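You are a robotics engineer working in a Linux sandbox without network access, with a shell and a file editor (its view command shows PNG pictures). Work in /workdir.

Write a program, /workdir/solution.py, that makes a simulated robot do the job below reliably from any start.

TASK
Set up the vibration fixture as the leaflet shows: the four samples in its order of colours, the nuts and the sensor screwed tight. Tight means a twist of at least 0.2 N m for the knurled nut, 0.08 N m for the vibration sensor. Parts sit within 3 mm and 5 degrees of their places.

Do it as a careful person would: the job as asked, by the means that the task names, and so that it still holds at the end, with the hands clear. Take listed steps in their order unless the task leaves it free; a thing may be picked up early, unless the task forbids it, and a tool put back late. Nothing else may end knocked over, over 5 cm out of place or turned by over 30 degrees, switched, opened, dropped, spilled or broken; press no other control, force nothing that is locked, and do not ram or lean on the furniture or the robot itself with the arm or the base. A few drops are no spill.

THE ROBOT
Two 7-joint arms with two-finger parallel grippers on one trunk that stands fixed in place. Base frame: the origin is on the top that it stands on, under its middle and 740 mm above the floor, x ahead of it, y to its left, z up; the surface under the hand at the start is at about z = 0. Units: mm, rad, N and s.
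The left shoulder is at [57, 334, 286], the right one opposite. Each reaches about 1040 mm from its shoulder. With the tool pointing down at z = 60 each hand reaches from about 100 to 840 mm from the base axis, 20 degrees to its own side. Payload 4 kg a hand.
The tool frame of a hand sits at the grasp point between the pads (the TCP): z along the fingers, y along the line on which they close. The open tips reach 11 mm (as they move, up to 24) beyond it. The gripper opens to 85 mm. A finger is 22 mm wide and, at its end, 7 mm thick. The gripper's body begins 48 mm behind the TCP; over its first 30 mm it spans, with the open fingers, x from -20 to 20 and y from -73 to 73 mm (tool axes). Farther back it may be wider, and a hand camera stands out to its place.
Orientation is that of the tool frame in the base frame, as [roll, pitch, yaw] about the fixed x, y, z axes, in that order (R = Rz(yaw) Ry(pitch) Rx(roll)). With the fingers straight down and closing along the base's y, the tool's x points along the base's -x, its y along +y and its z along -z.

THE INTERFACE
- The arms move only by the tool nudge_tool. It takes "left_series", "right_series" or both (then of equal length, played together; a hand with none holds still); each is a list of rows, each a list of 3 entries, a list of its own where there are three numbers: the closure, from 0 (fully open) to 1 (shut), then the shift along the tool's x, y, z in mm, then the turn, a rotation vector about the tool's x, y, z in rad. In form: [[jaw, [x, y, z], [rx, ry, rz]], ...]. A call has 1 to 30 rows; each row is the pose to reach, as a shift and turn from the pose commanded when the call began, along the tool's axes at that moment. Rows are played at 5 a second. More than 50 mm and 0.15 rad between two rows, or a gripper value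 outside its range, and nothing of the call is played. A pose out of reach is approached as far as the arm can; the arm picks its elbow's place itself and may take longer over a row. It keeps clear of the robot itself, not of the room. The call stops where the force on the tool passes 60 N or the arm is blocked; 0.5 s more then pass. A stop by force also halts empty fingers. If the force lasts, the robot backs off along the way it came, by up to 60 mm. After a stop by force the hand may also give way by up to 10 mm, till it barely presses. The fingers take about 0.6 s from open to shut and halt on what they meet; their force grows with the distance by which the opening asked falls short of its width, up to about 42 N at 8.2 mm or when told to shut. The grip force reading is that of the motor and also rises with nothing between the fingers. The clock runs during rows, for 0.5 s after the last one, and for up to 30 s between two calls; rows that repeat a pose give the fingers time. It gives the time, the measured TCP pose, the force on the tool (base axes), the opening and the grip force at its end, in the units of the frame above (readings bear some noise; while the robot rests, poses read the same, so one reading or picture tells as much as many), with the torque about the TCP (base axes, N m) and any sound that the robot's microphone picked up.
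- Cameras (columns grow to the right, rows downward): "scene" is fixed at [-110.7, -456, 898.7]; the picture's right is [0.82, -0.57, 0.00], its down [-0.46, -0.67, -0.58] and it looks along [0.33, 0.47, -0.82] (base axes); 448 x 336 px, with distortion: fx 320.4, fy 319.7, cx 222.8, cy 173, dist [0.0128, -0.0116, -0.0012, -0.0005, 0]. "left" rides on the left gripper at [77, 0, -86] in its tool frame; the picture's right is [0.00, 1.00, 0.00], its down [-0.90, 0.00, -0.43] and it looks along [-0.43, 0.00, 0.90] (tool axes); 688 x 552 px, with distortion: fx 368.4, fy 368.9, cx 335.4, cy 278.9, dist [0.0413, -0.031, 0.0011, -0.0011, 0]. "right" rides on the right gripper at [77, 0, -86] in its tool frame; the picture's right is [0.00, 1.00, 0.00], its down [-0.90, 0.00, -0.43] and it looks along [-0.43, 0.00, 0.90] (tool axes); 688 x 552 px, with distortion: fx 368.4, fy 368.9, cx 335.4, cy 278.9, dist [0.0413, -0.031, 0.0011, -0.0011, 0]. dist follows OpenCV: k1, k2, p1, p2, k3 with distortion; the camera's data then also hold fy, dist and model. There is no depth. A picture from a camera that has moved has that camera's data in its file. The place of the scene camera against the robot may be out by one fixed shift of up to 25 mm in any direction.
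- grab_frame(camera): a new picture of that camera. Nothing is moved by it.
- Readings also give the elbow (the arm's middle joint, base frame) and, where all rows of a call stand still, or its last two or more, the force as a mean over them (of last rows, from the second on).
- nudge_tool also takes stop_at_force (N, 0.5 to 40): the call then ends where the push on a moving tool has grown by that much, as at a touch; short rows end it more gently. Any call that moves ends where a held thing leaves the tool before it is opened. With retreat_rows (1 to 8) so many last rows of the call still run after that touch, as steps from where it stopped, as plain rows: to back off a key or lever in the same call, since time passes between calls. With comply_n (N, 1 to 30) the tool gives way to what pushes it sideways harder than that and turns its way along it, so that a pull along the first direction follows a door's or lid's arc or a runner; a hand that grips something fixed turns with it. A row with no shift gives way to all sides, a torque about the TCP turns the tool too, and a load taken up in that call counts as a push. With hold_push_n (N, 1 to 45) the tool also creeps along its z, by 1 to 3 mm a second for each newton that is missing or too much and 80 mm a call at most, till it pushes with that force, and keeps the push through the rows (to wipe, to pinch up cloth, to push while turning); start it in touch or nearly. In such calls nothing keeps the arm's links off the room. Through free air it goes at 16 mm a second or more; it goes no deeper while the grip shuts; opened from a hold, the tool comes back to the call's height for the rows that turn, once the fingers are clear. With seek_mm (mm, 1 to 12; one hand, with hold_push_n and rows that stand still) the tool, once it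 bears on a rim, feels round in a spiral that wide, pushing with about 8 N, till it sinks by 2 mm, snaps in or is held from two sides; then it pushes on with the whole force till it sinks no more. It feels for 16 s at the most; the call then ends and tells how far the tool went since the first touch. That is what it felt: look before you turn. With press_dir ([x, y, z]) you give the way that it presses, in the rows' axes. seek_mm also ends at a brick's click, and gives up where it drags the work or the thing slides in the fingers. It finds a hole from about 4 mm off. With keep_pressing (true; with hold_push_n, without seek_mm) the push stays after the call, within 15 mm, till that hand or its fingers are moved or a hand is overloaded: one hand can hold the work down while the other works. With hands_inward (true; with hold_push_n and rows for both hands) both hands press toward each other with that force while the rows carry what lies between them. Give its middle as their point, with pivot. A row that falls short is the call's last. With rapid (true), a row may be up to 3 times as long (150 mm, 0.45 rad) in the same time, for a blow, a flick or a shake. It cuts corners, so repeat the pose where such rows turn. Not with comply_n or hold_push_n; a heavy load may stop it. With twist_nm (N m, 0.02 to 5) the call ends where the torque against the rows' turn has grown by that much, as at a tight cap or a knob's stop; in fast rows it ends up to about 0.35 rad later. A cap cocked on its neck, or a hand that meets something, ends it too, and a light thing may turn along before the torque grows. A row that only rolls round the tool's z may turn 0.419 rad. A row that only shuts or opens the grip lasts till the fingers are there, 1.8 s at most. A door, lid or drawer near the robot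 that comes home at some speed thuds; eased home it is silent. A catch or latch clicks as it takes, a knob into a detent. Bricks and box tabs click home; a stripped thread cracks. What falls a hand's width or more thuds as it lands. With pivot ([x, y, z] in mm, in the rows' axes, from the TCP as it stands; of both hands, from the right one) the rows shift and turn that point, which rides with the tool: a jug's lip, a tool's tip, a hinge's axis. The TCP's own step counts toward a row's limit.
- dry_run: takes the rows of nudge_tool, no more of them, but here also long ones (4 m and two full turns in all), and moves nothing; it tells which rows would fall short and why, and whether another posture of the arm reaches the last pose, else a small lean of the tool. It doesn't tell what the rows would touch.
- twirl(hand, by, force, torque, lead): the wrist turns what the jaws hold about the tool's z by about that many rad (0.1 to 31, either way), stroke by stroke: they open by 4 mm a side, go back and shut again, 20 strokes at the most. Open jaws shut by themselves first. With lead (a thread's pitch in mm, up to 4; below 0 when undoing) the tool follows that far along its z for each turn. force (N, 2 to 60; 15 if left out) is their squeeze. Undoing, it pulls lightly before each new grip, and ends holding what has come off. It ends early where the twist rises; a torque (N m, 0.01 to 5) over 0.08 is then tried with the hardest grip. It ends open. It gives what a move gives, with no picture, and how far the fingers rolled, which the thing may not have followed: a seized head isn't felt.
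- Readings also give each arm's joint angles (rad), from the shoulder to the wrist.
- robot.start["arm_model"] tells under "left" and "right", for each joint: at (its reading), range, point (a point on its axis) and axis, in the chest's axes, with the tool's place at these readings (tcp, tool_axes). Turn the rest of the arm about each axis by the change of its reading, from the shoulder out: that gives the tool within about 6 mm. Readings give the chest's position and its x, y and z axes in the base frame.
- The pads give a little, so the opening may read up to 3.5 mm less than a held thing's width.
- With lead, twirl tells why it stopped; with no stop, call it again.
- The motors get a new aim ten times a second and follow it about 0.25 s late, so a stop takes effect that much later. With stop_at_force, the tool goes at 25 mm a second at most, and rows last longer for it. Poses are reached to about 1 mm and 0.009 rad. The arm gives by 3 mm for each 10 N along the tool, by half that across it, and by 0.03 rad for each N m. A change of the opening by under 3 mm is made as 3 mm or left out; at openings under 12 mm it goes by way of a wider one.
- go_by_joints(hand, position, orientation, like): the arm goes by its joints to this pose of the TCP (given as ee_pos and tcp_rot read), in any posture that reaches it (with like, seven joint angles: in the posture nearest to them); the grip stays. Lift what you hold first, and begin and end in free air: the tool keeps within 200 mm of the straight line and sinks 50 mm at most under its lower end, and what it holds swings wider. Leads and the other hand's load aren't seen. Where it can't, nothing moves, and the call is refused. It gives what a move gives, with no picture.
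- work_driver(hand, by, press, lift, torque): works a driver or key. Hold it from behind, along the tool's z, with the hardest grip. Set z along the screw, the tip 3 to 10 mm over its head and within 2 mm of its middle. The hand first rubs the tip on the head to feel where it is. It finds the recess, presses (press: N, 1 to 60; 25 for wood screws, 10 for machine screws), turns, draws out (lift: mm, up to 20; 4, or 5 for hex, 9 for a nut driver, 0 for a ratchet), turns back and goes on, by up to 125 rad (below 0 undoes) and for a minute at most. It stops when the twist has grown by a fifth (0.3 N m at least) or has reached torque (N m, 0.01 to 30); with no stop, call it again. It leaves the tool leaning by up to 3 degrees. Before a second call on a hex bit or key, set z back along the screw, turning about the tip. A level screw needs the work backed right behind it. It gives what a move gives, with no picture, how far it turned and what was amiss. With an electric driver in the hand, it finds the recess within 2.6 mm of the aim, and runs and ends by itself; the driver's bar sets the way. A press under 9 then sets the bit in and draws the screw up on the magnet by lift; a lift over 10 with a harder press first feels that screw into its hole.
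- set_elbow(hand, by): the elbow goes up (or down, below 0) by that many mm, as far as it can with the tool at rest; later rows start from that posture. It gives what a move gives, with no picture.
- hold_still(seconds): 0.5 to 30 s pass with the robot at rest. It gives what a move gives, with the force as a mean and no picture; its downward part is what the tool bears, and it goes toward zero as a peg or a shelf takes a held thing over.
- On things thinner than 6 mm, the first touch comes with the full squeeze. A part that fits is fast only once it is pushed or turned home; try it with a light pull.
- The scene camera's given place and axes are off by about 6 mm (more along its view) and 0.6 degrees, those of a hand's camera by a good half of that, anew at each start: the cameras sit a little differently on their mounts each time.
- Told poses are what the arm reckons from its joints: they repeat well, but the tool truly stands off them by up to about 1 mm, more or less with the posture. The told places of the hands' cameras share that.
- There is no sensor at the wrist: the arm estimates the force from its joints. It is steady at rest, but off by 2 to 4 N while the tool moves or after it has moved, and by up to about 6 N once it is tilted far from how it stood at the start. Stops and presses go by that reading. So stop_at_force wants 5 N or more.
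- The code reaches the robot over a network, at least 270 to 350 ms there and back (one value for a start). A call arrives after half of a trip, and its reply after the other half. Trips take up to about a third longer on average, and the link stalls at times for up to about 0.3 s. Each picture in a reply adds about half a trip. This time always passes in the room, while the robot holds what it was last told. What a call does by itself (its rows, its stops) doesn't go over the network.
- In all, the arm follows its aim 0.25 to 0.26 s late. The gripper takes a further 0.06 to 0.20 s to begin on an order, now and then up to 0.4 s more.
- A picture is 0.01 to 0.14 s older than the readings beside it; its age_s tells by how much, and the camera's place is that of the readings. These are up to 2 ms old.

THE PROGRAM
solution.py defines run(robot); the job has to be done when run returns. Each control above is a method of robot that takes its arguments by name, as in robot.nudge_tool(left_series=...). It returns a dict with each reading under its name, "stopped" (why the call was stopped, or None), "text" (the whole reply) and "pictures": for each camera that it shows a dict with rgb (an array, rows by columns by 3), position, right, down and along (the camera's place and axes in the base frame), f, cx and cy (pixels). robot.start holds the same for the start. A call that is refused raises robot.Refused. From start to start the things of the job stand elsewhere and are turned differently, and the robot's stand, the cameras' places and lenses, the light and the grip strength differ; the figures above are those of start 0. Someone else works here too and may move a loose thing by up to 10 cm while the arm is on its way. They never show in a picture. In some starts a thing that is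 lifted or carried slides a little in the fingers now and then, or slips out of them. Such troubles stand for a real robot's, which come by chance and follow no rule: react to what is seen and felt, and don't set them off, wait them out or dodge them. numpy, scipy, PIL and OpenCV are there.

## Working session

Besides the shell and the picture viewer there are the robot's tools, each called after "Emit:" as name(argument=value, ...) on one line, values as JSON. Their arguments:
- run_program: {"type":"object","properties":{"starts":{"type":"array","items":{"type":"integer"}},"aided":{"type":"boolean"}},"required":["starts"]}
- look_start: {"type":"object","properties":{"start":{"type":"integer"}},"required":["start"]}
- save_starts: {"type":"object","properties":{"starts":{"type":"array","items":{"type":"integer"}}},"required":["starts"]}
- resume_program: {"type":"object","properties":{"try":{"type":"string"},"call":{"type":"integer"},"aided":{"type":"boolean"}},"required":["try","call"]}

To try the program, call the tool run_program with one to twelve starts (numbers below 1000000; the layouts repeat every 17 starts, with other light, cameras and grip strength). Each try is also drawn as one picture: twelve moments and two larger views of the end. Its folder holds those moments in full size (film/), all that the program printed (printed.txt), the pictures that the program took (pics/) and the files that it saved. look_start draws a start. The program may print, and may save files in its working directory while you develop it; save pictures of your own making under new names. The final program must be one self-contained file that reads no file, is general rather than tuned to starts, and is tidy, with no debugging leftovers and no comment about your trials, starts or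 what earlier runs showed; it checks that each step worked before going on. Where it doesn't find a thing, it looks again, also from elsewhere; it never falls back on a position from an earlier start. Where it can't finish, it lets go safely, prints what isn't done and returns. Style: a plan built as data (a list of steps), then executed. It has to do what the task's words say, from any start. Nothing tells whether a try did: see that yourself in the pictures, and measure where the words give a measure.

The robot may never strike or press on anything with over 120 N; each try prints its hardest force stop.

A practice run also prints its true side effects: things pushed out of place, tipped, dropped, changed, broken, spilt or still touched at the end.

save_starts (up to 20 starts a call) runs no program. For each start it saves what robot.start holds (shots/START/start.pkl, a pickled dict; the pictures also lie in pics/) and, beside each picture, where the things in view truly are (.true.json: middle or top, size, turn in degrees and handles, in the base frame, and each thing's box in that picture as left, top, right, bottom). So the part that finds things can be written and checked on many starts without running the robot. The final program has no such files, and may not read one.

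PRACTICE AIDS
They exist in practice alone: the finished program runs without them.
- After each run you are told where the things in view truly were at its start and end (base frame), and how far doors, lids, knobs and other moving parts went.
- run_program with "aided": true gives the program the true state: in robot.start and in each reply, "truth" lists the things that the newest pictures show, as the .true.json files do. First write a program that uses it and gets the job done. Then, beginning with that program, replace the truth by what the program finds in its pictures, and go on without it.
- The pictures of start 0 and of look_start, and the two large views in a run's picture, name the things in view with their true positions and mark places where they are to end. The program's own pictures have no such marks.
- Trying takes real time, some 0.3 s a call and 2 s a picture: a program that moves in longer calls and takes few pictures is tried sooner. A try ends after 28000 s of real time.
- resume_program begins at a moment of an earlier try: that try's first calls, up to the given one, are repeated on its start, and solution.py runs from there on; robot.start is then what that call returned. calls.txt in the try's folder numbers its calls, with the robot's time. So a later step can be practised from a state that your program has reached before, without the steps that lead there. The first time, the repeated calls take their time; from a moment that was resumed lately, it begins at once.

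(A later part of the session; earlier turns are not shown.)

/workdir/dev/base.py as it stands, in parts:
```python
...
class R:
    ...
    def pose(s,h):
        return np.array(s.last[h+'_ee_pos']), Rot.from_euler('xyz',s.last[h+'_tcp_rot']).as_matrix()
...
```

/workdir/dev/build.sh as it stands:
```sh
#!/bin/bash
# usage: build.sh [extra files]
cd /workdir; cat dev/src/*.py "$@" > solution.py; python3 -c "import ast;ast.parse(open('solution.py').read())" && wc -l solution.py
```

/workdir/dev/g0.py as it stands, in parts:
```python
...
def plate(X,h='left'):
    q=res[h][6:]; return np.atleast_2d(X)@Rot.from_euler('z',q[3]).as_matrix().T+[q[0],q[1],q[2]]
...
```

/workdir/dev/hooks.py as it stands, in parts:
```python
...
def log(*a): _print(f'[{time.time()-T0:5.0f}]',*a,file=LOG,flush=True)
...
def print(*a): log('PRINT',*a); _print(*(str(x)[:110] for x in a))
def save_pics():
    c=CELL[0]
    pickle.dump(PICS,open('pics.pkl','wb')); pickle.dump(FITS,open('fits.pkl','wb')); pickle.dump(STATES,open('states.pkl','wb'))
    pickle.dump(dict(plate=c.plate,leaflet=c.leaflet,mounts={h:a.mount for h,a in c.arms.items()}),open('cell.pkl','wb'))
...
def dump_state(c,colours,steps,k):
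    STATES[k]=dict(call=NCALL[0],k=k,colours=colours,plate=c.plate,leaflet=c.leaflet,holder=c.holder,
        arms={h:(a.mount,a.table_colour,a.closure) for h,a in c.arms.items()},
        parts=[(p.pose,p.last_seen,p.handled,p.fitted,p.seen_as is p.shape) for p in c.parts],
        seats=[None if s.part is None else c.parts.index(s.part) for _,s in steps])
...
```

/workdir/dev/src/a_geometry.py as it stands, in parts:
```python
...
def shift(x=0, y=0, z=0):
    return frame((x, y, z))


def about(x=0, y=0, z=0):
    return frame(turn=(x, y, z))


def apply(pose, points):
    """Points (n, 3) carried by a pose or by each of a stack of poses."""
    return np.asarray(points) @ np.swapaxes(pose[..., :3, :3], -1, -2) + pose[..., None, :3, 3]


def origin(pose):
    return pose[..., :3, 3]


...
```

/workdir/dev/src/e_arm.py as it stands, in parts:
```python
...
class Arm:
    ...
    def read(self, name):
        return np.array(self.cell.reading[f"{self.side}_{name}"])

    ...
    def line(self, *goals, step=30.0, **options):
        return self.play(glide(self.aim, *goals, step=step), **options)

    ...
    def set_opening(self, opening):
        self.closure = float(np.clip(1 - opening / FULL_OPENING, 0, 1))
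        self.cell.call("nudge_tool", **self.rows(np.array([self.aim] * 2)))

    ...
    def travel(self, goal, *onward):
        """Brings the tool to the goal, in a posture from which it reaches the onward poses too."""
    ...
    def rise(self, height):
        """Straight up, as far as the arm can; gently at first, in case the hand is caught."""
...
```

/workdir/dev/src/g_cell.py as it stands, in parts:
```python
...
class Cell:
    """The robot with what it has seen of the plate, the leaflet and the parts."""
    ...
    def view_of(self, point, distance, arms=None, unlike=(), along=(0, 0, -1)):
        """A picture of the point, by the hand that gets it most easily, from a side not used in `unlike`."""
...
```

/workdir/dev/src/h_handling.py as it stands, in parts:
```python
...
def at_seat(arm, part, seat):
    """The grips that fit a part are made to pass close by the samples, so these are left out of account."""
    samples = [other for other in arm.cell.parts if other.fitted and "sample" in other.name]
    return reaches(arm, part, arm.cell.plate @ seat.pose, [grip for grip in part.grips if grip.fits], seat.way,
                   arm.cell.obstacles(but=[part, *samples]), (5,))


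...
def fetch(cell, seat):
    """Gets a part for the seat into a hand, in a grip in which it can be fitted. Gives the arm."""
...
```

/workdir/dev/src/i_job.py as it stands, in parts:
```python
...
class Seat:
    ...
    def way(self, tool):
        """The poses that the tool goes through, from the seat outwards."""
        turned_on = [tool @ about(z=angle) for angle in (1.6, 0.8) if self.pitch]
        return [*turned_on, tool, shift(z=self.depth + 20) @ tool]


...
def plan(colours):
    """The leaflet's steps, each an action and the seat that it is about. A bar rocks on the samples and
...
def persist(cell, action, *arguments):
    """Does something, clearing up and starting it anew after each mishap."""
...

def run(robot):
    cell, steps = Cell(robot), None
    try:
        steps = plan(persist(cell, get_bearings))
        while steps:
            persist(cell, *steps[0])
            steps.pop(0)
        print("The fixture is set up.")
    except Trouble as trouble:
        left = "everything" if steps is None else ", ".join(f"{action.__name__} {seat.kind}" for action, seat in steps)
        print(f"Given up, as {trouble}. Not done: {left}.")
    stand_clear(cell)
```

View /workdir/runs/024_start104/film.png

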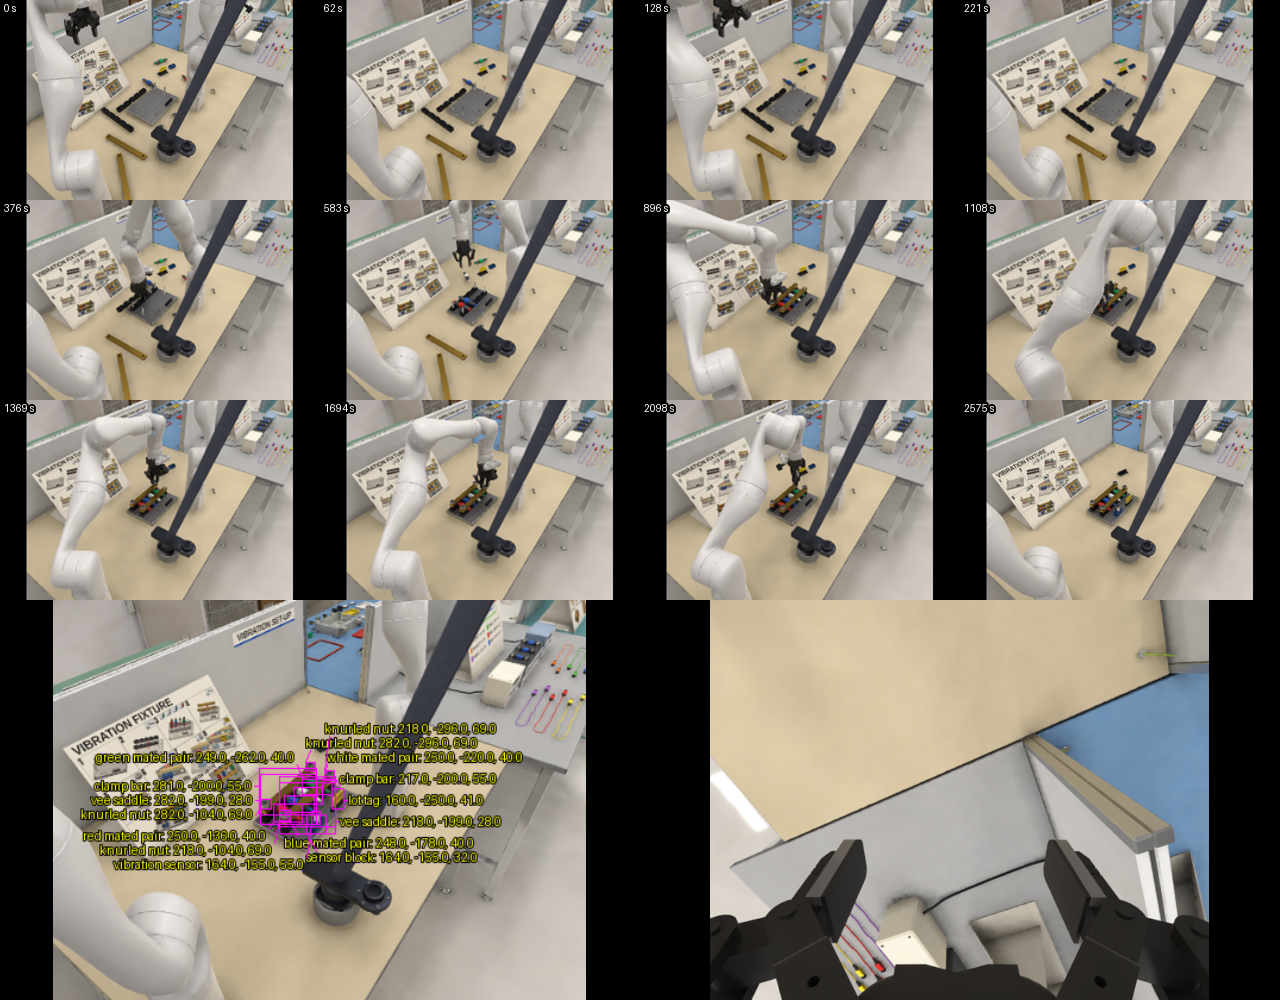

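```bash
cd /workdir; cp solution.py dev/solution_024.py; ls runs/024_start104 runs/024_start104/film; ls runs/024_start104/pics | wc -l; head -c 1200 runs/024_start104/calls.txt; du -sh runs/024*
```

```text
runs/024_start104:
calls.txt
film
film.png
pics
printed.txt
solution.py

runs/024_start104/film:
00_0s.png
01_62s.png
02_128s.png
03_221s.png
04_376s.png
05_583s.png
06_896s.png
07_1108s.png
08_1369s.png
09_1694s.png
10_2098s.png
11_2575s.png
540
1 1.1 s nudge_tool
2 2.7 s nudge_tool
3 3.1 s dry_run
4 8.4 s nudge_tool
5 12.1 s nudge_tool
6 12.5 s dry_run
7 14.7 s nudge_tool
8 15.1 s grab_frame
9 16.1 s dry_run
10 18.2 s nudge_tool
11 18.6 s grab_frame
12 19.2 s dry_run
13 23.4 s nudge_tool
14 23.8 s grab_frame
15 24.4 s dry_run
16 28.4 s nudge_tool
17 30.8 s set_elbow
18 31.1 s grab_frame
19 31.8 s dry_run
20 34.5 s nudge_tool
21 34.8 s grab_frame
22 35.5 s dry_run
23 39.6 s nudge_tool
24 39.9 s grab_frame
25 40.6 s dry_run
26 45.9 s nudge_tool
27 49.7 s nudge_tool
28 50.1 s grab_frame
29 50.8 s dry_run
30 54.4 s nudge_tool
31 54.8 s grab_frame
32 55.5 s dry_run
33 61.5 s nudge_tool
34 64.2 s nudge_tool
35 64.6 s dry_run
36 70.0 s nudge_tool
37 71.9 s nudge_tool
38 72.3 s grab_frame
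39 73.0 s dry_run
40 77.4 s nudge_tool
41 77.8 s grab_frame
42 78.6 s dry_run
43 83.9 s nudge_tool
44 86.9 s nudge_tool
45 87.3 s grab_frame
46 87.9 s dry_run
47 91.8 s nudge_tool
48 92.2 s grab_frame
49 92.8 s dry_run
50 98.2 s nudge_tool
51 101.2 s nudge_tool
52 101.6 s grab_frame
53 102.3 s dry_run
54 107.6 s nudge_tool
55 109.7 s nudge_tool
56 110.1 s grab_frame
57 110.9 s dry_run
58 117.0 s nudge_tool
59 119.8 s nudge_tool
60 121.2 s set_el113M	runs/024_start101
117M	runs/024_start102
124M	runs/024_start103
128M	runs/024_start104
```

```bash
cd /workdir; rm -rf runs/017_* runs/019_* runs/021_*/pics runs/022_*/pics runs/023_*/pics; cat > dev/x_onplate.py <<'EOF'


def truth_of(c,name):
    key={'saddle':'saddle','bar':'clamp','nut':'nut','block':'block','tag':'lot tag','sensor':'vibration'}.get(name,name.split()[0])
    return [(apply(inv(c.plate),[t['centre']])[0].round().tolist(),t['tilt'],t['yaw']) for t in PICS[-1]['truth'] or [] if key in t['name']]
def drop_over(c,seat,R):
    arm=fetch(c,seat); part=arm.load
    like=at_seat(arm,part,seat)[arm.grip].like
    goal=seat.way(c.plate@seat.pose@like@inv(arm.hold))[-1]
    arm.travel(goal); arm.line(shift(z=R.uniform(0,30))@arm.aim)
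    here=origin(inv(c.plate)@arm.aim@arm.hold)
    to=np.array((R.uniform(-100,50),R.uniform(-110,110)))
    d=c.plate[:3,:2]@(to-here[:2])*R.uniform(0,1)
    up=max(0,75+(10 if seat.kind!='tag' else 25)-here[2])*(norm(d)>15)
    with suppress(Trouble): arm.line(shift(z=up)@arm.aim,shift(*d[:2],up)@arm.aim)
    part.last_seen=origin(arm.aim@arm.hold); arm.load=None
    arm.closure=max(0,1-(arm.grip.width+25)/85); a=R.uniform(0,6.3)
    with suppress(Trouble): arm.line(shift(20*np.cos(a),20*np.sin(a),20)@arm.aim@about(y=R.normal(0,0.1)),step=12.0)
    arm.rise(160); arm.set_opening(85); log('DROPPED',part.name,apply(inv(c.plate),[part.last_seen])[0])
    return part
def run(robot):
    c=Cell(robot); CELL[0]=c; key=int(abs(robot.start['right_ee_pos'][0])*10); R=np.random.default_rng(key)
    n=0
    while True:
        try: os.mkdir(f'/tmp/onplate_{n}'); break
        except FileExistsError: n+=1
        except Exception: n=key; break
    first,drops=[(1,(1,2,3,20,21,23)),(3,(3,4,5,6,8,23)),(7,(7,8,9,10,20,21)),(9,(9,10,11,23,21,20))][n%4]
    try:
        colours=persist(c,get_bearings); steps=plan(colours)
        for k,(action,seat) in list(enumerate(steps))[:first]:
            dump_state(c,colours,steps,k); TAG_[0]=f'{k} {seat.kind}'; log('=== STEP',k,seat.kind,'call',NCALL[0])
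            persist(c,action,seat)
        dump_state(c,colours,steps,first)
        for j,k in enumerate(drops):
            seat=steps[k][1]; TAG_[0]=f'{k} {seat.kind}'; log('=== DROP',k,seat.kind,'call',NCALL[0])
            try:
                part=persist(c,drop_over,seat,R); at=part.last_seen*(1,1,0)+(0,0,30); part.last_seen=None; V=[]
                TAG_[0]=f'view {j} {seat.kind}'
                mid=apply(c.plate,[(-25,0,15)])[0]
                for dist,pt in ((300,mid),(300,mid),(280,mid),(200,at),(200,at)): V.append(c.view_of(pt,dist,unlike=V))
                dump_state(c,colours,steps,100+j); log('AFTER',part.name,truth_of(c,part.name))
                c.parts.remove(part); c.parts.append(part); part.fitted=True
            except Trouble as e: print('FAILED',seat.kind,e)
            save_pics()
    except Exception as e:
        log(traceback.format_exc()); print('FAIL',TAG_[0],repr(e))
    finally: save_pics()
EOF
python3 - <<'EOF'
s=open('/workdir/dev/x_onplate.py').read()
s=s.replace("                c.parts.remove(part); c.parts.append(part); part.fitted=True\n","                part.name+=' (dropped)'; GONE.append(part)\n")
s=s.replace("def run(robot):","GONE=[]\n_lost=Cell.lost\nCell.lost=lambda c:[p for p in _lost(c) if p not in GONE]\ndef run(robot):")
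open('/workdir/dev/x_onplate.py','w').write(s)
EOF
rm -rf /tmp/onplate_*; dev/build.sh dev/hooks.py dev/x_onplate.py
```

```text
2268 solution.py
```

Emit:
run_program(starts=[0,1,3,4], aided=true)

```text
start 0: the program ran to its end; ended at 509 s after 605 calls; force stops 0; side effects: none; picture: runs/025_start0/film.png
truly, at the start (base frame, mm): vee saddle middle [334.0, 217.0, 10.0], turned -11.0 degrees; clamp bar middle [255.0, 345.0, 6.0], turned -175.0 degrees; vee saddle middle [341.0, 291.0, 10.0], turned -179.0 degrees; clamp bar middle [261.0, 453.0, 6.0], turned 21.0 degrees; red mated pair middle [502.0, -163.0, 13.0], turned -161.0 degrees; blue mated pair middle [392.0, -77.0, 13.0], turned -78.0 degrees; white mated pair middle [378.0, -377.0, 13.0], turned 162.0 degrees; green mated pair middle [212.0, -388.0, 13.0], turned -180.0 degrees; sensor block middle [367.0, -256.0, 14.0], turned 75.0 degrees; lot tag middle [294.0, -258.0, 31.0], turned -103.0 degrees; knurled nut middle [434.0, 33.0, 8.0], turned 129.0 degrees; knurled nut middle [166.0, -154.0, 8.0], turned 117.0 degrees; knurled nut middle [154.0, 19.0, 8.0], turned -65.0 degrees; knurled nut middle [259.0, -116.0, 8.0], turned 171.0 degrees; vibration sensor middle [394.0, -151.0, 9.0], turned 163.0 degrees; leaflet middle [583.0, 151.0, 133.0], turned -92.0 degrees
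truly, at the end (base frame, mm): vee saddle middle [334.0, 217.0, 10.0], turned -11.0 degrees; clamp bar middle [255.0, 345.0, 6.0], turned -175.0 degrees; vee saddle middle [341.0, 291.0, 10.0], turned -179.0 degrees; clamp bar middle [261.0, 453.0, 6.0], turned 21.0 degrees; red mated pair middle [502.0, -163.0, 13.0], turned -161.0 degrees; blue mated pair middle [392.0, -77.0, 13.0], turned -78.0 degrees; white mated pair middle [378.0, -377.0, 13.0], turned 162.0 degrees; green mated pair middle [212.0, -388.0, 13.0], turned -180.0 degrees; sensor block middle [367.0, -256.0, 14.0], turned 75.0 degrees; lot tag middle [294.0, -258.0, 31.0], turned -103.0 degrees; knurled nut middle [434.0, 33.0, 8.0], turned 129.0 degrees; knurled nut middle [166.0, -154.0, 8.0], turned 117.0 degrees; knurled nut middle [154.0, 19.0, 8.0], turned -65.0 degrees; knurled nut middle [259.0, -116.0, 8.0], turned 171.0 degrees; vibration sensor middle [394.0, -151.0, 9.0], turned 163.0 degrees
Mishap: the right hand finds no way to [325. 291.  93.]
Mishap: the right hand finds no way to [318. 220.  93.]
Mishap: the right hand finds no way to [ 290. -720.  410.]
Mishap: the right hand finds no way to [ 290. -720.  410.]
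Mishap: the right hand finds no way to [ 290. -720.  410.]
Mishap: the right hand finds no way to [ 290. -720.  410.]
Mishap: the right hand finds no way to [ 290. -720.  410.]
Mishap: the right hand finds no way to [ 290. -720.  410.]
FAIL 0 saddle Trouble('8 tries have failed')

start 1: the program ran to its end; ended at 1103 s after 550 calls; force stops 0; side effects: wv nut3 on the floor; picture: runs/025_start1/film.png
truly, at the start (base frame, mm): vee saddle middle [274.0, 233.0, 10.0], turned -15.0 degrees; clamp bar middle [288.0, 352.0, 6.0], turned -2.0 degrees; vee saddle middle [241.0, 301.0, 10.0], turned -1.0 degrees; clamp bar middle [324.0, 446.0, 6.0], turned 5.0 degrees; red mated pair middle [377.0, -396.0, 13.0], turned 85.0 degrees; blue mated pair middle [425.0, -198.0, 13.0], turned 176.0 degrees; white mated pair middle [310.0, -322.0, 13.0], turned -86.0 degrees; green mated pair middle [315.0, -162.0, 13.0], turned -31.0 degrees; sensor block middle [29.0, -188.0, 14.0], turned 172.0 degrees; lot tag middle [447.0, -319.0, 31.0], turned -82.0 degrees; knurled nut middle [141.0, -349.0, 8.0], turned -98.0 degrees; knurled nut middle [135.0, -257.0, 8.0], turned -113.0 degrees; knurled nut middle [433.0, -48.0, 8.0], turned -55.0 degrees; knurled nut middle [146.0, -110.0, 8.0], turned -84.0 degrees; vibration sensor middle [100.0, 4.0, 9.0], turned -113.0 degrees; tag holder middle [447.0, -319.0, 12.0], turned -82.0 degrees
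truly, at the end (base frame, mm): vee saddle middle [332.0, 51.0, 28.0], turned -90.0 degrees; clamp bar middle [271.0, 9.0, 55.0], turned -77.0 degrees; vee saddle middle [268.0, 51.0, 28.0], turned -90.0 degrees; clamp bar middle [333.0, 50.0, 56.0], turned -90.0 degrees; red mated pair middle [300.0, 114.0, 41.0], turned 90.0 degrees; blue mated pair middle [300.0, 72.0, 41.0], turned -90.0 degrees; white mated pair middle [299.0, 30.0, 41.0], turned -90.0 degrees; green mated pair middle [302.0, -12.0, 41.0], turned -90.0 degrees; sensor block middle [280.0, 87.0, 61.0], turned -79.0 degrees; lot tag middle [447.0, -319.0, 31.0], turned -82.0 degrees; knurled nut middle [141.0, -349.0, 8.0], turned -98.0 degrees; knurled nut middle [312.0, -47.0, 31.0], turned -91.0 degrees; knurled nut middle [326.0, 187.0, 8.0], turned 53.0 degrees; vibration sensor middle [233.0, 90.0, 27.0], turned -48.0 degrees; leaflet middle [588.0, 158.0, 133.0], turned -90.0 degrees

start 3: the program ran to its end; ended at 802 s after 412 calls; force stops 0; side effects: none; picture: runs/025_start3/film.png
truly, at the start (base frame, mm): vee saddle middle [197.0, 234.0, 10.0], turned 11.0 degrees; clamp bar middle [241.0, 361.0, 6.0], turned -8.0 degrees; vee saddle middle [394.0, 171.0, 10.0], turned -80.0 degrees; clamp bar middle [409.0, 475.0, 6.0], turned 153.0 degrees; red mated pair middle [189.0, -363.0, 13.0], turned 72.0 degrees; blue mated pair middle [147.0, 44.0, 13.0], turned 46.0 degrees; white mated pair middle [24.0, -171.0, 13.0], turned 62.0 degrees; green mated pair middle [174.0, -176.0, 13.0], turned 170.0 degrees; sensor block middle [436.0, -205.0, 14.0], turned 31.0 degrees; lot tag middle [379.0, -353.0, 31.0], turned -82.0 degrees; knurled nut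 middle [424.0, -65.0, 8.0], turned 10.0 degrees; knurled nut middle [326.0, -151.0, 8.0], turned 20.0 degrees; knurled nut middle [366.0, -211.0, 8.0], turned -106.0 degrees; knurled nut middle [332.0, -282.0, 8.0], turned 18.0 degrees; vibration sensor middle [321.0, -85.0, 9.0], turned 30.0 degrees; leaflet middle [577.0, 117.0, 133.0], turned -90.0 degrees
truly, at the end (base frame, mm): vee saddle middle [332.0, 50.0, 28.0], turned 90.0 degrees; clamp bar middle [241.0, 361.0, 6.0], turned -8.0 degrees; vee saddle middle [268.0, 50.0, 28.0], turned -90.0 degrees; clamp bar middle [249.0, -15.0, 43.0], turned 148.0 degrees; red mated pair middle [300.0, 113.0, 41.0], turned -90.0 degrees; blue mated pair middle [274.0, 71.0, 47.0], turned -90.0 degrees; white mated pair middle [301.0, 29.0, 41.0], turned 89.0 degrees; green mated pair middle [329.0, -13.0, 47.0], turned 164.0 degrees; lot tag middle [150.0, 95.0, 2.0], turned 4.0 degrees; knurled nut middle [424.0, -65.0, 8.0], turned 10.0 degrees; knurled nut middle [326.0, -151.0, 8.0], turned 20.0 degrees; knurled nut middle [366.0, -211.0, 8.0], turned -106.0 degrees; knurled nut middle [283.0, 555.0, 13.0], turned -62.0 degrees; vibration sensor middle [321.0, -85.0, 9.0], turned 30.0 degrees; leaflet middle [577.0, 117.0, 133.0], turned -90.0 degrees; tag holder middle [379.0, -353.0, 12.0], turned -83.0 degrees

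start 4: the program ran to its end; ended at 762 s after 383 calls; force stops 0; side effects: none; picture: runs/025_start4/film.png
truly, at the start (base frame, mm): vee saddle middle [417.0, 59.0, 10.0], turned 79.0 degrees; clamp bar middle [250.0, 352.0, 6.0], turned 7.0 degrees; vee saddle middle [297.0, 284.0, 10.0], turned 0.0 degrees; clamp bar middle [209.0, 484.0, 6.0], turned -43.0 degrees; red mated pair middle [552.0, -300.0, 13.0], turned -30.0 degrees; blue mated pair middle [23.0, -165.0, 13.0], turned 162.0 degrees; white mated pair middle [449.0, -182.0, 13.0], turned 11.0 degrees; green mated pair middle [258.0, -208.0, 13.0], turned 90.0 degrees; sensor block middle [194.0, -291.0, 14.0], turned -64.0 degrees; lot tag middle [367.0, -281.0, 31.0], turned -61.0 degrees; knurled nut middle [124.0, -105.0, 8.0], turned 58.0 degrees; knurled nut middle [253.0, -290.0, 8.0], turned -53.0 degrees; knurled nut middle [330.0, -374.0, 8.0], turned -165.0 degrees; knurled nut middle [154.0, -11.0, 8.0], turned -4.0 degrees; vibration sensor middle [322.0, -93.0, 9.0], turned 75.0 degrees; leaflet middle [578.0, 182.0, 133.0], turned -88.0 degrees
truly, at the end (base frame, mm): vee saddle middle [332.0, 49.0, 28.0], turned 90.0 degrees; clamp bar middle [250.0, 352.0, 6.0], turned 7.0 degrees; vee saddle middle [236.0, 70.0, 28.0], turned 94.0 degrees; clamp bar middle [209.0, 484.0, 6.0], turned -43.0 degrees; red mated pair middle [300.0, 121.0, 37.0], turned -89.0 degrees; blue mated pair middle [296.0, 68.0, 43.0], turned -122.0 degrees; white mated pair middle [449.0, -182.0, 13.0], turned 11.0 degrees; green mated pair middle [258.0, -208.0, 13.0], turned 90.0 degrees; sensor block middle [257.0, 115.0, 42.0], turned -71.0 degrees; lot tag middle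 [157.0, 60.0, 2.0], turned 173.0 degrees; knurled nut middle [124.0, -105.0, 8.0], turned 58.0 degrees; knurled nut middle [253.0, -290.0, 8.0], turned -53.0 degrees; knurled nut middle [330.0, -374.0, 8.0], turned -165.0 degrees; knurled nut middle [154.0, -11.0, 8.0], turned -4.0 degrees; vibration sensor middle [230.0, 86.0, 46.0], turned 26.0 degrees; tag holder middle [367.0, -281.0, 12.0], turned -62.0 degrees
```

```bash
cd /workdir; grep -n "STEP 0" runs/025_start0/log.txt; awk '/STEP 0/{f=1} f' runs/025_start0/log.txt | grep -v " dry " | cut -c1-330 | head -60; grep -c " dry " runs/025_start0/log.txt
```

```text
67:[  185] === STEP 0 saddle call 87
[  185] === STEP 0 saddle call 87
[  186]   move cost 1.5 stop False 0s
[  186] > take right saddle [341. 292.  10.] grip 0
[  201] 88 set_e  {'hand': 'right', 'by': 100.86929012462008} t=223 [-55.1 277.4 344.5] F [-1.3  1.9 -1.2] M [-0.15 -0.19 -0.16] w 85.3 q [2.356, 0.939, 1.618, 0.948, -0.99, 1.686, -0.227] right hand out of reach, approached as far as the arm can: row 1
[  208] > AFRESH right [ 2.36  0.94  1.62  0.95 -0.99  1.69 -0.23]
[  208] 97 set_e  {'hand': 'right', 'by': 101.76929012462006} t=227 [-55.1 277.4 344.5] F [-1.3  2.  -1.4] M [-0.15 -0.2  -0.16] w 85.3 q [2.356, 0.939, 1.618, 0.948, -0.99, 1.686, -0.227] right hand out of reach, approached as far as the arm can: row 1
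[  216] 106 set_e  {'hand': 'right', 'by': 101.76929012462006} t=232 [-55.1 277.4 344.5] F [-1.3  2.  -1.4] M [-0.15 -0.2  -0.16] w 85.3 q [2.358, 0.939, 1.618, 0.948, -0.99, 1.686, -0.227] right hand out of reach, approached as far as the arm can: row 1
[  224] 115 set_e  {'hand': 'right', 'by': 101.76929012462006} t=237 [-55.2 277.4 344.5] F [-1.3  2.  -1.3] M [-0.14 -0.19 -0.16] w 85.3 q [2.358, 0.939, 1.618, 0.948, -0.99, 1.686, -0.227] right hand out of reach, approached as far as the arm can: row 1
[  230] 124 set_e  {'hand': 'right', 'by': 101.74952339842514} t=241 [-55.1 277.4 344.5] F [-1.3  1.9 -1.3] M [-0.14 -0.19 -0.17] w 85.3 q [2.358, 0.939, 1.618, 0.948, -0.99, 1.686, -0.227] right hand out of reach, approached as far as the arm can: row 1
[  236] 133 set_e  {'hand': 'right', 'by': 101.76929012462006} t=246 [-55.1 277.4 344.5] F [-1.3  1.9 -1.3] M [-0.14 -0.2  -0.17] w 85.3 q [2.356, 0.939, 1.618, 0.948, -0.99, 1.686, -0.227] right hand out of reach, approached as far as the arm can: row 1
[  244] 142 set_e  {'hand': 'right', 'by': 101.76929012462006} t=250 [-55.1 277.4 344.5] F [-1.3  1.9 -1.3] M [-0.14 -0.19 -0.17] w 85.3 q [2.356, 0.939, 1.618, 0.948, -0.99, 1.686, -0.227] right hand out of reach, approached as far as the arm can: row 1
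[  254] < afresh [ 2.36  0.94  1.62  0.95 -0.99  1.69 -0.23]
[  254] 151 set_e  {'hand': 'right', 'by': 101.76929012462006} t=255 [-55.1 277.4 344.5] F [-1.3  1.9 -1.3] M [-0.13 -0.2  -0.17] w 85.3 q [2.358, 0.939, 1.618, 0.948, -0.99, 1.686, -0.227] right hand out of reach, approached as far as the arm can: row 1
[  261] < TROUBLE take the right hand finds no way to [325. 291.  93.]
[  261] PRINT Mishap: the right hand finds no way to [325. 291.  93.]
[  261] > recover 
[  261]   move cost 1.5 stop False 0s
[  261] > take right saddle [334. 217.  10.] grip 0
[  262] 158 set_e  {'hand': 'right', 'by': 101.76929012462006} t=260 [-55.1 277.4 344.5] F [-1.3  1.9 -1.3] M [-0.13 -0.19 -0.17] w 85.3 q [2.356, 0.939, 1.618, 0.948, -0.99, 1.686, -0.227] right hand out of reach, approached as far as the arm can: row 1
[  269] > AFRESH right [ 2.36  0.94  1.62  0.95 -0.99  1.69 -0.23]
[  270] 167 set_e  {'hand': 'right', 'by': 101.76929012462006} t=265 [-55.1 277.4 344.5] F [-1.3  1.9 -1.2] M [-0.13 -0.18 -0.17] w 85.3 q [2.358, 0.939, 1.618, 0.948, -0.99, 1.686, -0.227] right hand out of reach, approached as far as the arm can: row 1
[  276] 176 set_e  {'hand': 'right', 'by': 101.76929012462006} t=270 [-55.1 277.4 344.5] F [-1.3  1.9 -1.2] M [-0.14 -0.19 -0.17] w 85.3 q [2.356, 0.939, 1.618, 0.948, -0.99, 1.686, -0.227] right hand out of reach, approached as far as the arm can: row 1
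[  283] 185 set_e  {'hand': 'right', 'by': 101.76929012462006} t=274 [-55.2 277.4 344.5] F [-1.3  2.  -1.3] M [-0.15 -0.19 -0.18] w 85.3 q [2.358, 0.939, 1.618, 0.948, -0.99, 1.686, -0.227] right hand out of reach, approached as far as the arm can: row 1
[  289] 194 set_e  {'hand': 'right', 'by': 101.74952339842514} t=279 [-55.4 277.3 344.5] F [-1.3  2.  -1.3] M [-0.15 -0.19 -0.18] w 85.3 q [2.358, 0.939, 1.618, 0.948, -0.99, 1.686, -0.227] right hand out of reach, approached as far as the arm can: row 1
[  294] 203 set_e  {'hand': 'right', 'by': 101.77737903130719} t=283 [-55.3 277.4 344.5] F [-1.3  1.9 -1.2] M [-0.14 -0.19 -0.17] w 85.3 q [2.356, 0.939, 1.618, 0.948, -0.99, 1.686, -0.227] right hand out of reach, approached as far as the arm can: row 1
[  304] 212 set_e  {'hand': 'right', 'by': 101.7297404927441} t=288 [-55.3 277.4 344.5] F [-1.3  1.9 -1.3] M [-0.14 -0.18 -0.18] w 85.3 q [2.358, 0.939, 1.618, 0.948, -0.99, 1.686, -0.227] right hand out of reach, approached as far as the arm can: row 1
[  311] < afresh [ 2.36  0.94  1.62  0.95 -0.99  1.69 -0.23]
[  312] 220 set_e  {'hand': 'right', 'by': 101.7297404927441} t=292 [-55.4 277.4 344.5] F [-1.3  2.1 -1.3] M [-0.16 -0.18 -0.18] w 85.3 q [2.358, 0.939, 1.618, 0.948, -0.99, 1.686, -0.227] right hand out of reach, approached as far as the arm can: row 1
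[  318] < TROUBLE take the right hand finds no way to [318. 220.  93.]
[  318] PRINT Mishap: the right hand finds no way to [318. 220.  93.]
[  318] > recover 
[  319]   move cost 2.6 stop False 0s
[  319] > take left saddle [334. 217.  10.] grip 0
[  319] 228 set_e  {'hand': 'right', 'by': 101.7099413994531} t=298 [-55.3 277.4 344.5] F [-1.3  2.  -1.3] M [-0.15 -0.18 -0.18] w 85.3 q [2.356, 0.939, 1.618, 0.948, -0.99, 1.686, -0.227] right hand out of reach, approached as far as the arm can: row 1
[  325] > AFRESH right [ 2.36  0.94  1.62  0.95 -0.99  1.69 -0.23]
[  326] 233 set_e  {'hand': 'right', 'by': 101.7297404927441} t=301 [-55.3 277.4 344.5] F [-1.3  2.  -1.3] M [-0.16 -0.19 -0.19] w 85.3 q [2.356, 0.939, 1.618, 0.948, -0.99, 1.686, -0.227] right hand out of reach, approached as far as the arm can: row 1
[  333] 242 set_e  {'hand': 'right', 'by': 101.7297404927441} t=306 [-55.3 277.4 344.5] F [-1.3  1.9 -1.3] M [-0.15 -0.18 -0.18] w 85.3 q [2.356, 0.939, 1.618, 0.948, -0.99, 1.686, -0.227] right hand out of reach, approached as far as the arm can: row 1
[  340] 251 set_e  {'hand': 'right', 'by': 101.7297404927441} t=310 [-55.3 277.4 344.5] F [-1.3  2.1 -1.3] M [-0.16 -0.18 -0.19] w 85.3 q [2.356, 0.939, 1.618, 0.948, -0.99, 1.686, -0.227] right hand out of reach, approached as far as the arm can: row 1
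[  346] 260 set_e  {'hand': 'right', 'by': 101.7297404927441} t=315 [-55.3 277.4 344.5] F [-1.3  2.  -1.3] M [-0.14 -0.19 -0.19] w 85.3 q [2.356, 0.939, 1.618, 0.948, -0.99, 1.686, -0.227] right hand out of reach, approached as far as the arm can: row 1
[  351] 269 set_e  {'hand': 'right', 'by': 101.7297404927441} t=319 [-55.3 277.4 344.5] F [-1.4  2.  -1.2] M [-0.15 -0.19 -0.19] w 85.3 q [2.356, 0.939, 1.618, 0.948, -0.99, 1.686, -0.227] right hand out of reach, approached as far as the arm can: row 1
[  359] 276 set_e  {'hand': 'right', 'by': 101.7297404927441} t=324 [-55.3 277.4 344.5] F [-1.3  2.  -1.3] M [-0.15 -0.17 -0.18] w 85.3 q [2.356, 0.939, 1.618, 0.948, -0.99, 1.686, -0.227] right hand out of reach, approached as far as the arm can: row 1
[  367] < afresh [ 2.36  0.94  1.62  0.95 -0.99  1.69 -0.23]
[  368] 285 set_e  {'hand': 'right', 'by': 101.7297404927441} t=328 [-55.3 277.4 344.5] F [-1.3  2.  -1.3] M [-0.15 -0.18 -0.19] w 85.3 q [2.356, 0.939, 1.618, 0.948, -0.99, 1.686, -0.227] right hand out of reach, approached as far as the arm can: row 1
[  373] < TROUBLE take the right hand finds no way to [ 290. -720.  410.]
[  373] PRINT Mishap: the right hand finds no way to [ 290. -720.  410.]
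[  373] > recover 
[  373]   move cost 2.6 stop False 0s
[  373] > take left saddle [334. 217.  10.] grip 0
[  374] 289 set_e  {'hand': 'right', 'by': 101.7297404927441} t=332 [-55.3 277.4 344.5] F [-1.4  2.  -1.3] M [-0.15 -0.19 -0.18] w 85.3 q [2.356, 0.939, 1.618, 0.948, -0.99, 1.686, -0.227] right hand out of reach, approached as far as the arm can: row 1
[  380] > AFRESH right [ 2.36  0.94  1.62  0.95 -0.99  1.69 -0.23]
[  381] 294 set_e  {'hand': 'right', 'by': 101.7297404927441} t=336 [-55.3 277.4 344.5] F [-1.4  2.  -1.3] M [-0.14 -0.19 -0.19] w 85.3 q [2.356, 0.939, 1.618, 0.948, -0.99, 1.686, -0.227] right hand out of reach, approached as far as the arm can: row 1
[  388] 303 set_e  {'hand': 'right', 'by': 101.7297404927441} t=340 [-55.3 277.4 344.5] F [-1.3  2.  -1.3] M [-0.14 -0.19 -0.18] w 85.3 q [2.358, 0.939, 1.618, 0.948, -0.99, 1.686, -0.227] right hand out of reach, approached as far as the arm can: row 1
[  395] 312 set_e  {'hand': 'right', 'by': 101.7297404927441} t=344 [-55.3 277.4 344.5] F [-1.3  2.  -1.1] M [-0.15 -0.18 -0.18] w 85.3 q [2.356, 0.939, 1.618, 0.948, -0.99, 1.686, -0.227] right hand out of reach, approached as far as the arm can: row 1
[  404] 321 set_e  {'hand': 'right', 'by': 101.7297404927441} t=349 [-55.3 277.4 344.5] F [-1.3  1.9 -1.3] M [-0.13 -0.17 -0.18] w 85.3 q [2.356, 0.939, 1.618, 0.948, -0.99, 1.686, -0.227] right hand out of reach, approached as far as the arm can: row 1
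[  409] 330 set_e  {'hand': 'right', 'by': 101.7297404927441} t=353 [-55.3 277.4 344.5] F [-1.3  1.8 -1.2] M [-0.12 -0.18 -0.18] w 85.3 q [2.356, 0.939, 1.618, 0.948, -0.99, 1.686, -0.227] right hand out of reach, approached as far as the arm can: row 1
[  418] 339 set_e  {'hand': 'right', 'by': 101.7297404927441} t=358 [-55.3 277.4 344.5] F [-1.3  1.9 -1.2] M [-0.13 -0.17 -0.18] w 85.3 q [2.358, 0.939, 1.618, 0.948, -0.99, 1.686, -0.227] right hand out of reach, approached as far as the arm can: row 1
[  427] < afresh [ 2.36  0.94  1.62  0.95 -0.99  1.69 -0.23]
[  427] 348 set_e  {'hand': 'right', 'by': 101.7297404927441} t=363 [-55.3 277.4 344.5] F [-1.4  1.9 -1.3] M [-0.14 -0.19 -0.18] w 85.3 q [2.356, 0.939, 1.618, 0.948, -0.99, 1.686, -0.227] right hand out of reach, approached as far as the arm can: row 1
[  434] < TROUBLE take the right hand finds no way to [ 290. -720.  410.]
[  434] PRINT Mishap: the right hand finds no way to [ 290. -720.  410.]
454
```

```bash
cd /workdir; grep -B22 "STEP 0" runs/025_start0/log.txt | head -8 | cut -c1-300; awk '/STEP 0/{exit} {print}' runs/025_start0/log.txt | grep -v "PIC\|part \|fit " | tail -14 | cut -c1-330; grep " dry " runs/025_start0/log.txt | cut -c9- | cut -d' ' -f2- | sed 's/[0-9]\+/N/g' | sort | uniq -c | sort -rn | head
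```

```text
[   94] 63 nudge l16  t=129 [289.4 719.8 411.5] F [-0.9  0.7 -0.2] M [-0.28 -0.13 -0.09] w 85.3 q [-0.939, 0.333, 0.164, 1.121, -0.056, 1.686, 2.229] 
[   97] 65 nudge r20  t=134 [ 236.8 -438.9  262.4] F [-1.2  0.  -0.7] M [0.29 0.03 0.07] w 85.3 q [0.031, 0.271, 0.415, 1.911, 0.12, 1.548, 0.36] 
[   99] 66 PIC 15 right
[  102] 68 nudge r22  t=141 [220.6 -15.1 298.2] F [-1.8  0.8 -1.2] M [ 0.17 -0.1  -0.02] w 85.3 q [0.773, 0.529, -0.339, 1.353, -0.035, 1.782, 0.979] 
[  105] 69 nudge r18  t=145 [ -28.  -144.6  297.1] F [-2.3  1.7 -2.1] M [-0.18 -0.15  0.16] w 85.3 q [0.935, 0.349, -0.897, 1.847, -0.126, 1.616, 1.93] 
[  106] 70 PIC 16 right
[  109] 72 nudge r22  t=152 [399.5 -25.9 298.2] F [ 0.   0.8 -0.6] M [-0.04  0.03 -0.06] w 85.3 q [0.482, 0.34, -0.318, 1.494, 0.08, 1.262, 1.241] 
[  112] 73 nudge r18  t=156 [ 567.4 -254.5  297.4] F [ 0.3  1.5 -1. ] M [ 0.06 -0.02 -0.02] w 85.3 q [-0.272, 0.408, -0.051, 1.6, -0.719, 1.143, 1.178] 
[  105] 69 nudge r18  t=145 [ -28.  -144.6  297.1] F [-2.3  1.7 -2.1] M [-0.18 -0.15  0.16] w 85.3 q [0.935, 0.349, -0.897, 1.847, -0.126, 1.616, 1.93] 
[  109] 72 nudge r22  t=152 [399.5 -25.9 298.2] F [ 0.   0.8 -0.6] M [-0.04  0.03 -0.06] w 85.3 q [0.482, 0.34, -0.318, 1.494, 0.08, 1.262, 1.241] 
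[  112] 73 nudge r18  t=156 [ 567.4 -254.5  297.4] F [ 0.3  1.5 -1. ] M [ 0.06 -0.02 -0.02] w 85.3 q [-0.272, 0.408, -0.051, 1.6, -0.719, 1.143, 1.178] 
[  114] > AFRESH right [-0.27  0.41 -0.05  1.6  -0.72  1.14  1.18]
[  116] 76 nudge r7  t=161 [ 379.7 -289.8  410.5] F [-1.   1.  -2.2] M [-0.06 -0.14  0.  ] w 85.3 q [0.056, 0.023, -0.066, 1.504, 0.0, 1.616, 0.401] 
[  118] 77 go_by  {'hand': 'right', 'position': [470.0, -230.0, 430.0]} t=164 [ 470.  -229.6  430.2] F [-1.4 -0.5 -2.9] M [ 0.18 -0.12 -0.01] w 85.3 q [0.215, 0.272, -0.035, 1.145, 0.01, 1.73, 1.194] 
[  118] < afresh [ 0.21  0.27 -0.04  1.15  0.01  1.73  1.19]
[  122] 79 nudge r22  t=171 [ 261.1 -159.7  294.6] F [-1.8  2.1 -0.5] M [-0.09 -0.38 -0.12] w 85.3 q [0.805, -0.11, -0.59, 2.204, 0.637, 1.189, 1.14] 
[  125] 80 nudge r22  t=176 [-250.8  -51.3  292.2] F [-1.5  0.4 -1.6] M [ 0.05 -0.41 -0.08] w 85.3 q [2.162, 0.733, -0.929, 1.234, 0.677, 1.929, 1.112] 
[  126] 81 set_e  {'hand': 'right', 'by': 44.48291691524139} t=179 [-250.   -51.2  292.3] F [-2.9  1.3 -1.2] M [-0.04 -0.56 -0.12] w 85.3 q [2.588, 0.564, -0.049, 1.258, 0.307, 1.737, 1.48] 
[  132] 84 nudge r22  t=187 [-108.   190.3  330.1] F [-1.9  1.5 -2.6] M [-0.14 -0.41 -0.02] w 85.3 q [2.644, 0.782, 1.388, 1.168, -0.565, 1.524, 0.394] 
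[  134] 85 nudge r8  t=190 [-55.1 277.9 344.7] F [-1.   1.5 -1.3] M [ 0.07 -0.22 -0.17] w 85.3 q [2.354, 0.939, 1.616, 0.944, -0.991, 1.688, -0.23] 
[  135] 86 set_e  {'hand': 'right', 'by': 100.96919611849512} t=191 [-55.1 277.4 344.5] F [-1.1  1.9 -1.3] M [-0.14 -0.18 -0.15] w 85.3 q [2.356, 0.937, 1.618, 0.948, -0.99, 1.686, -0.227] right hand out of reach, approached as far as the arm can: row 1
[  185]   SEARCH [('red sample', [502.0, -163.0, 13.0]), ('green sample', [212.0, -387.0, 13.0]), ('blue sample', [392.0, -76.0, 13.0]), ('bar', [255.0, 345.0, 6.0]), ('bar', [262.0, 453.0, 6.0]), ('saddle', [334.0, 217.0, 10.0]), ('saddle', [341.0, 292.0, 10.0]), ('white sample', [378.0, -375.0, 13.0]), ('block', [368.0, -255.0
    198 dry right hand would fall short: row N, N, N, N, N, N, N, N, N, N, N, N, N, N, N, N, N, N, N, 
     94 dry right hand would fall short: row N, N, N, N, N, N, N, N, N, N, N, N, N, N, N, N, N, N, N,
     47 dry right hand would fall short: row N, N, N, N, N, N, N, N, N, N, N, N, N, N, N, N, N, N, N
     25 dry right hand would fall short: row N, N, N, N, N, N, N, N, N, N, N, N, N, N, N, N, N, N, N (
     21 dry right hand would fall short: row N, N, N, N, N, N, N, N, N, N, N, N, N, N, N, N, N, N (row 
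     16 dry right hand would fall short: row N, N, N, N, N, N, N, N, N, N, N, N, N, N (row N: the arm woul
     10 dry right hand would fall short: row N, N, N, N, N, N, N, N, N, N, N, N, N, N, N, N, N, N, N 
      8 dry right hand would fall short: row N, N, N, N, N, N, N, N, N, N, N, N, N, N, N, N, N (row N: 
      6 dry right hand would fall short: row N, N, N, N, N, N, N, N, N, N, N, N, N, N, N, N, N, N (row
      4 dry right hand would fall short: row N, N, N, N, N, N, N, N, N, N, N, N, N, N, N, N, N, N, 
```

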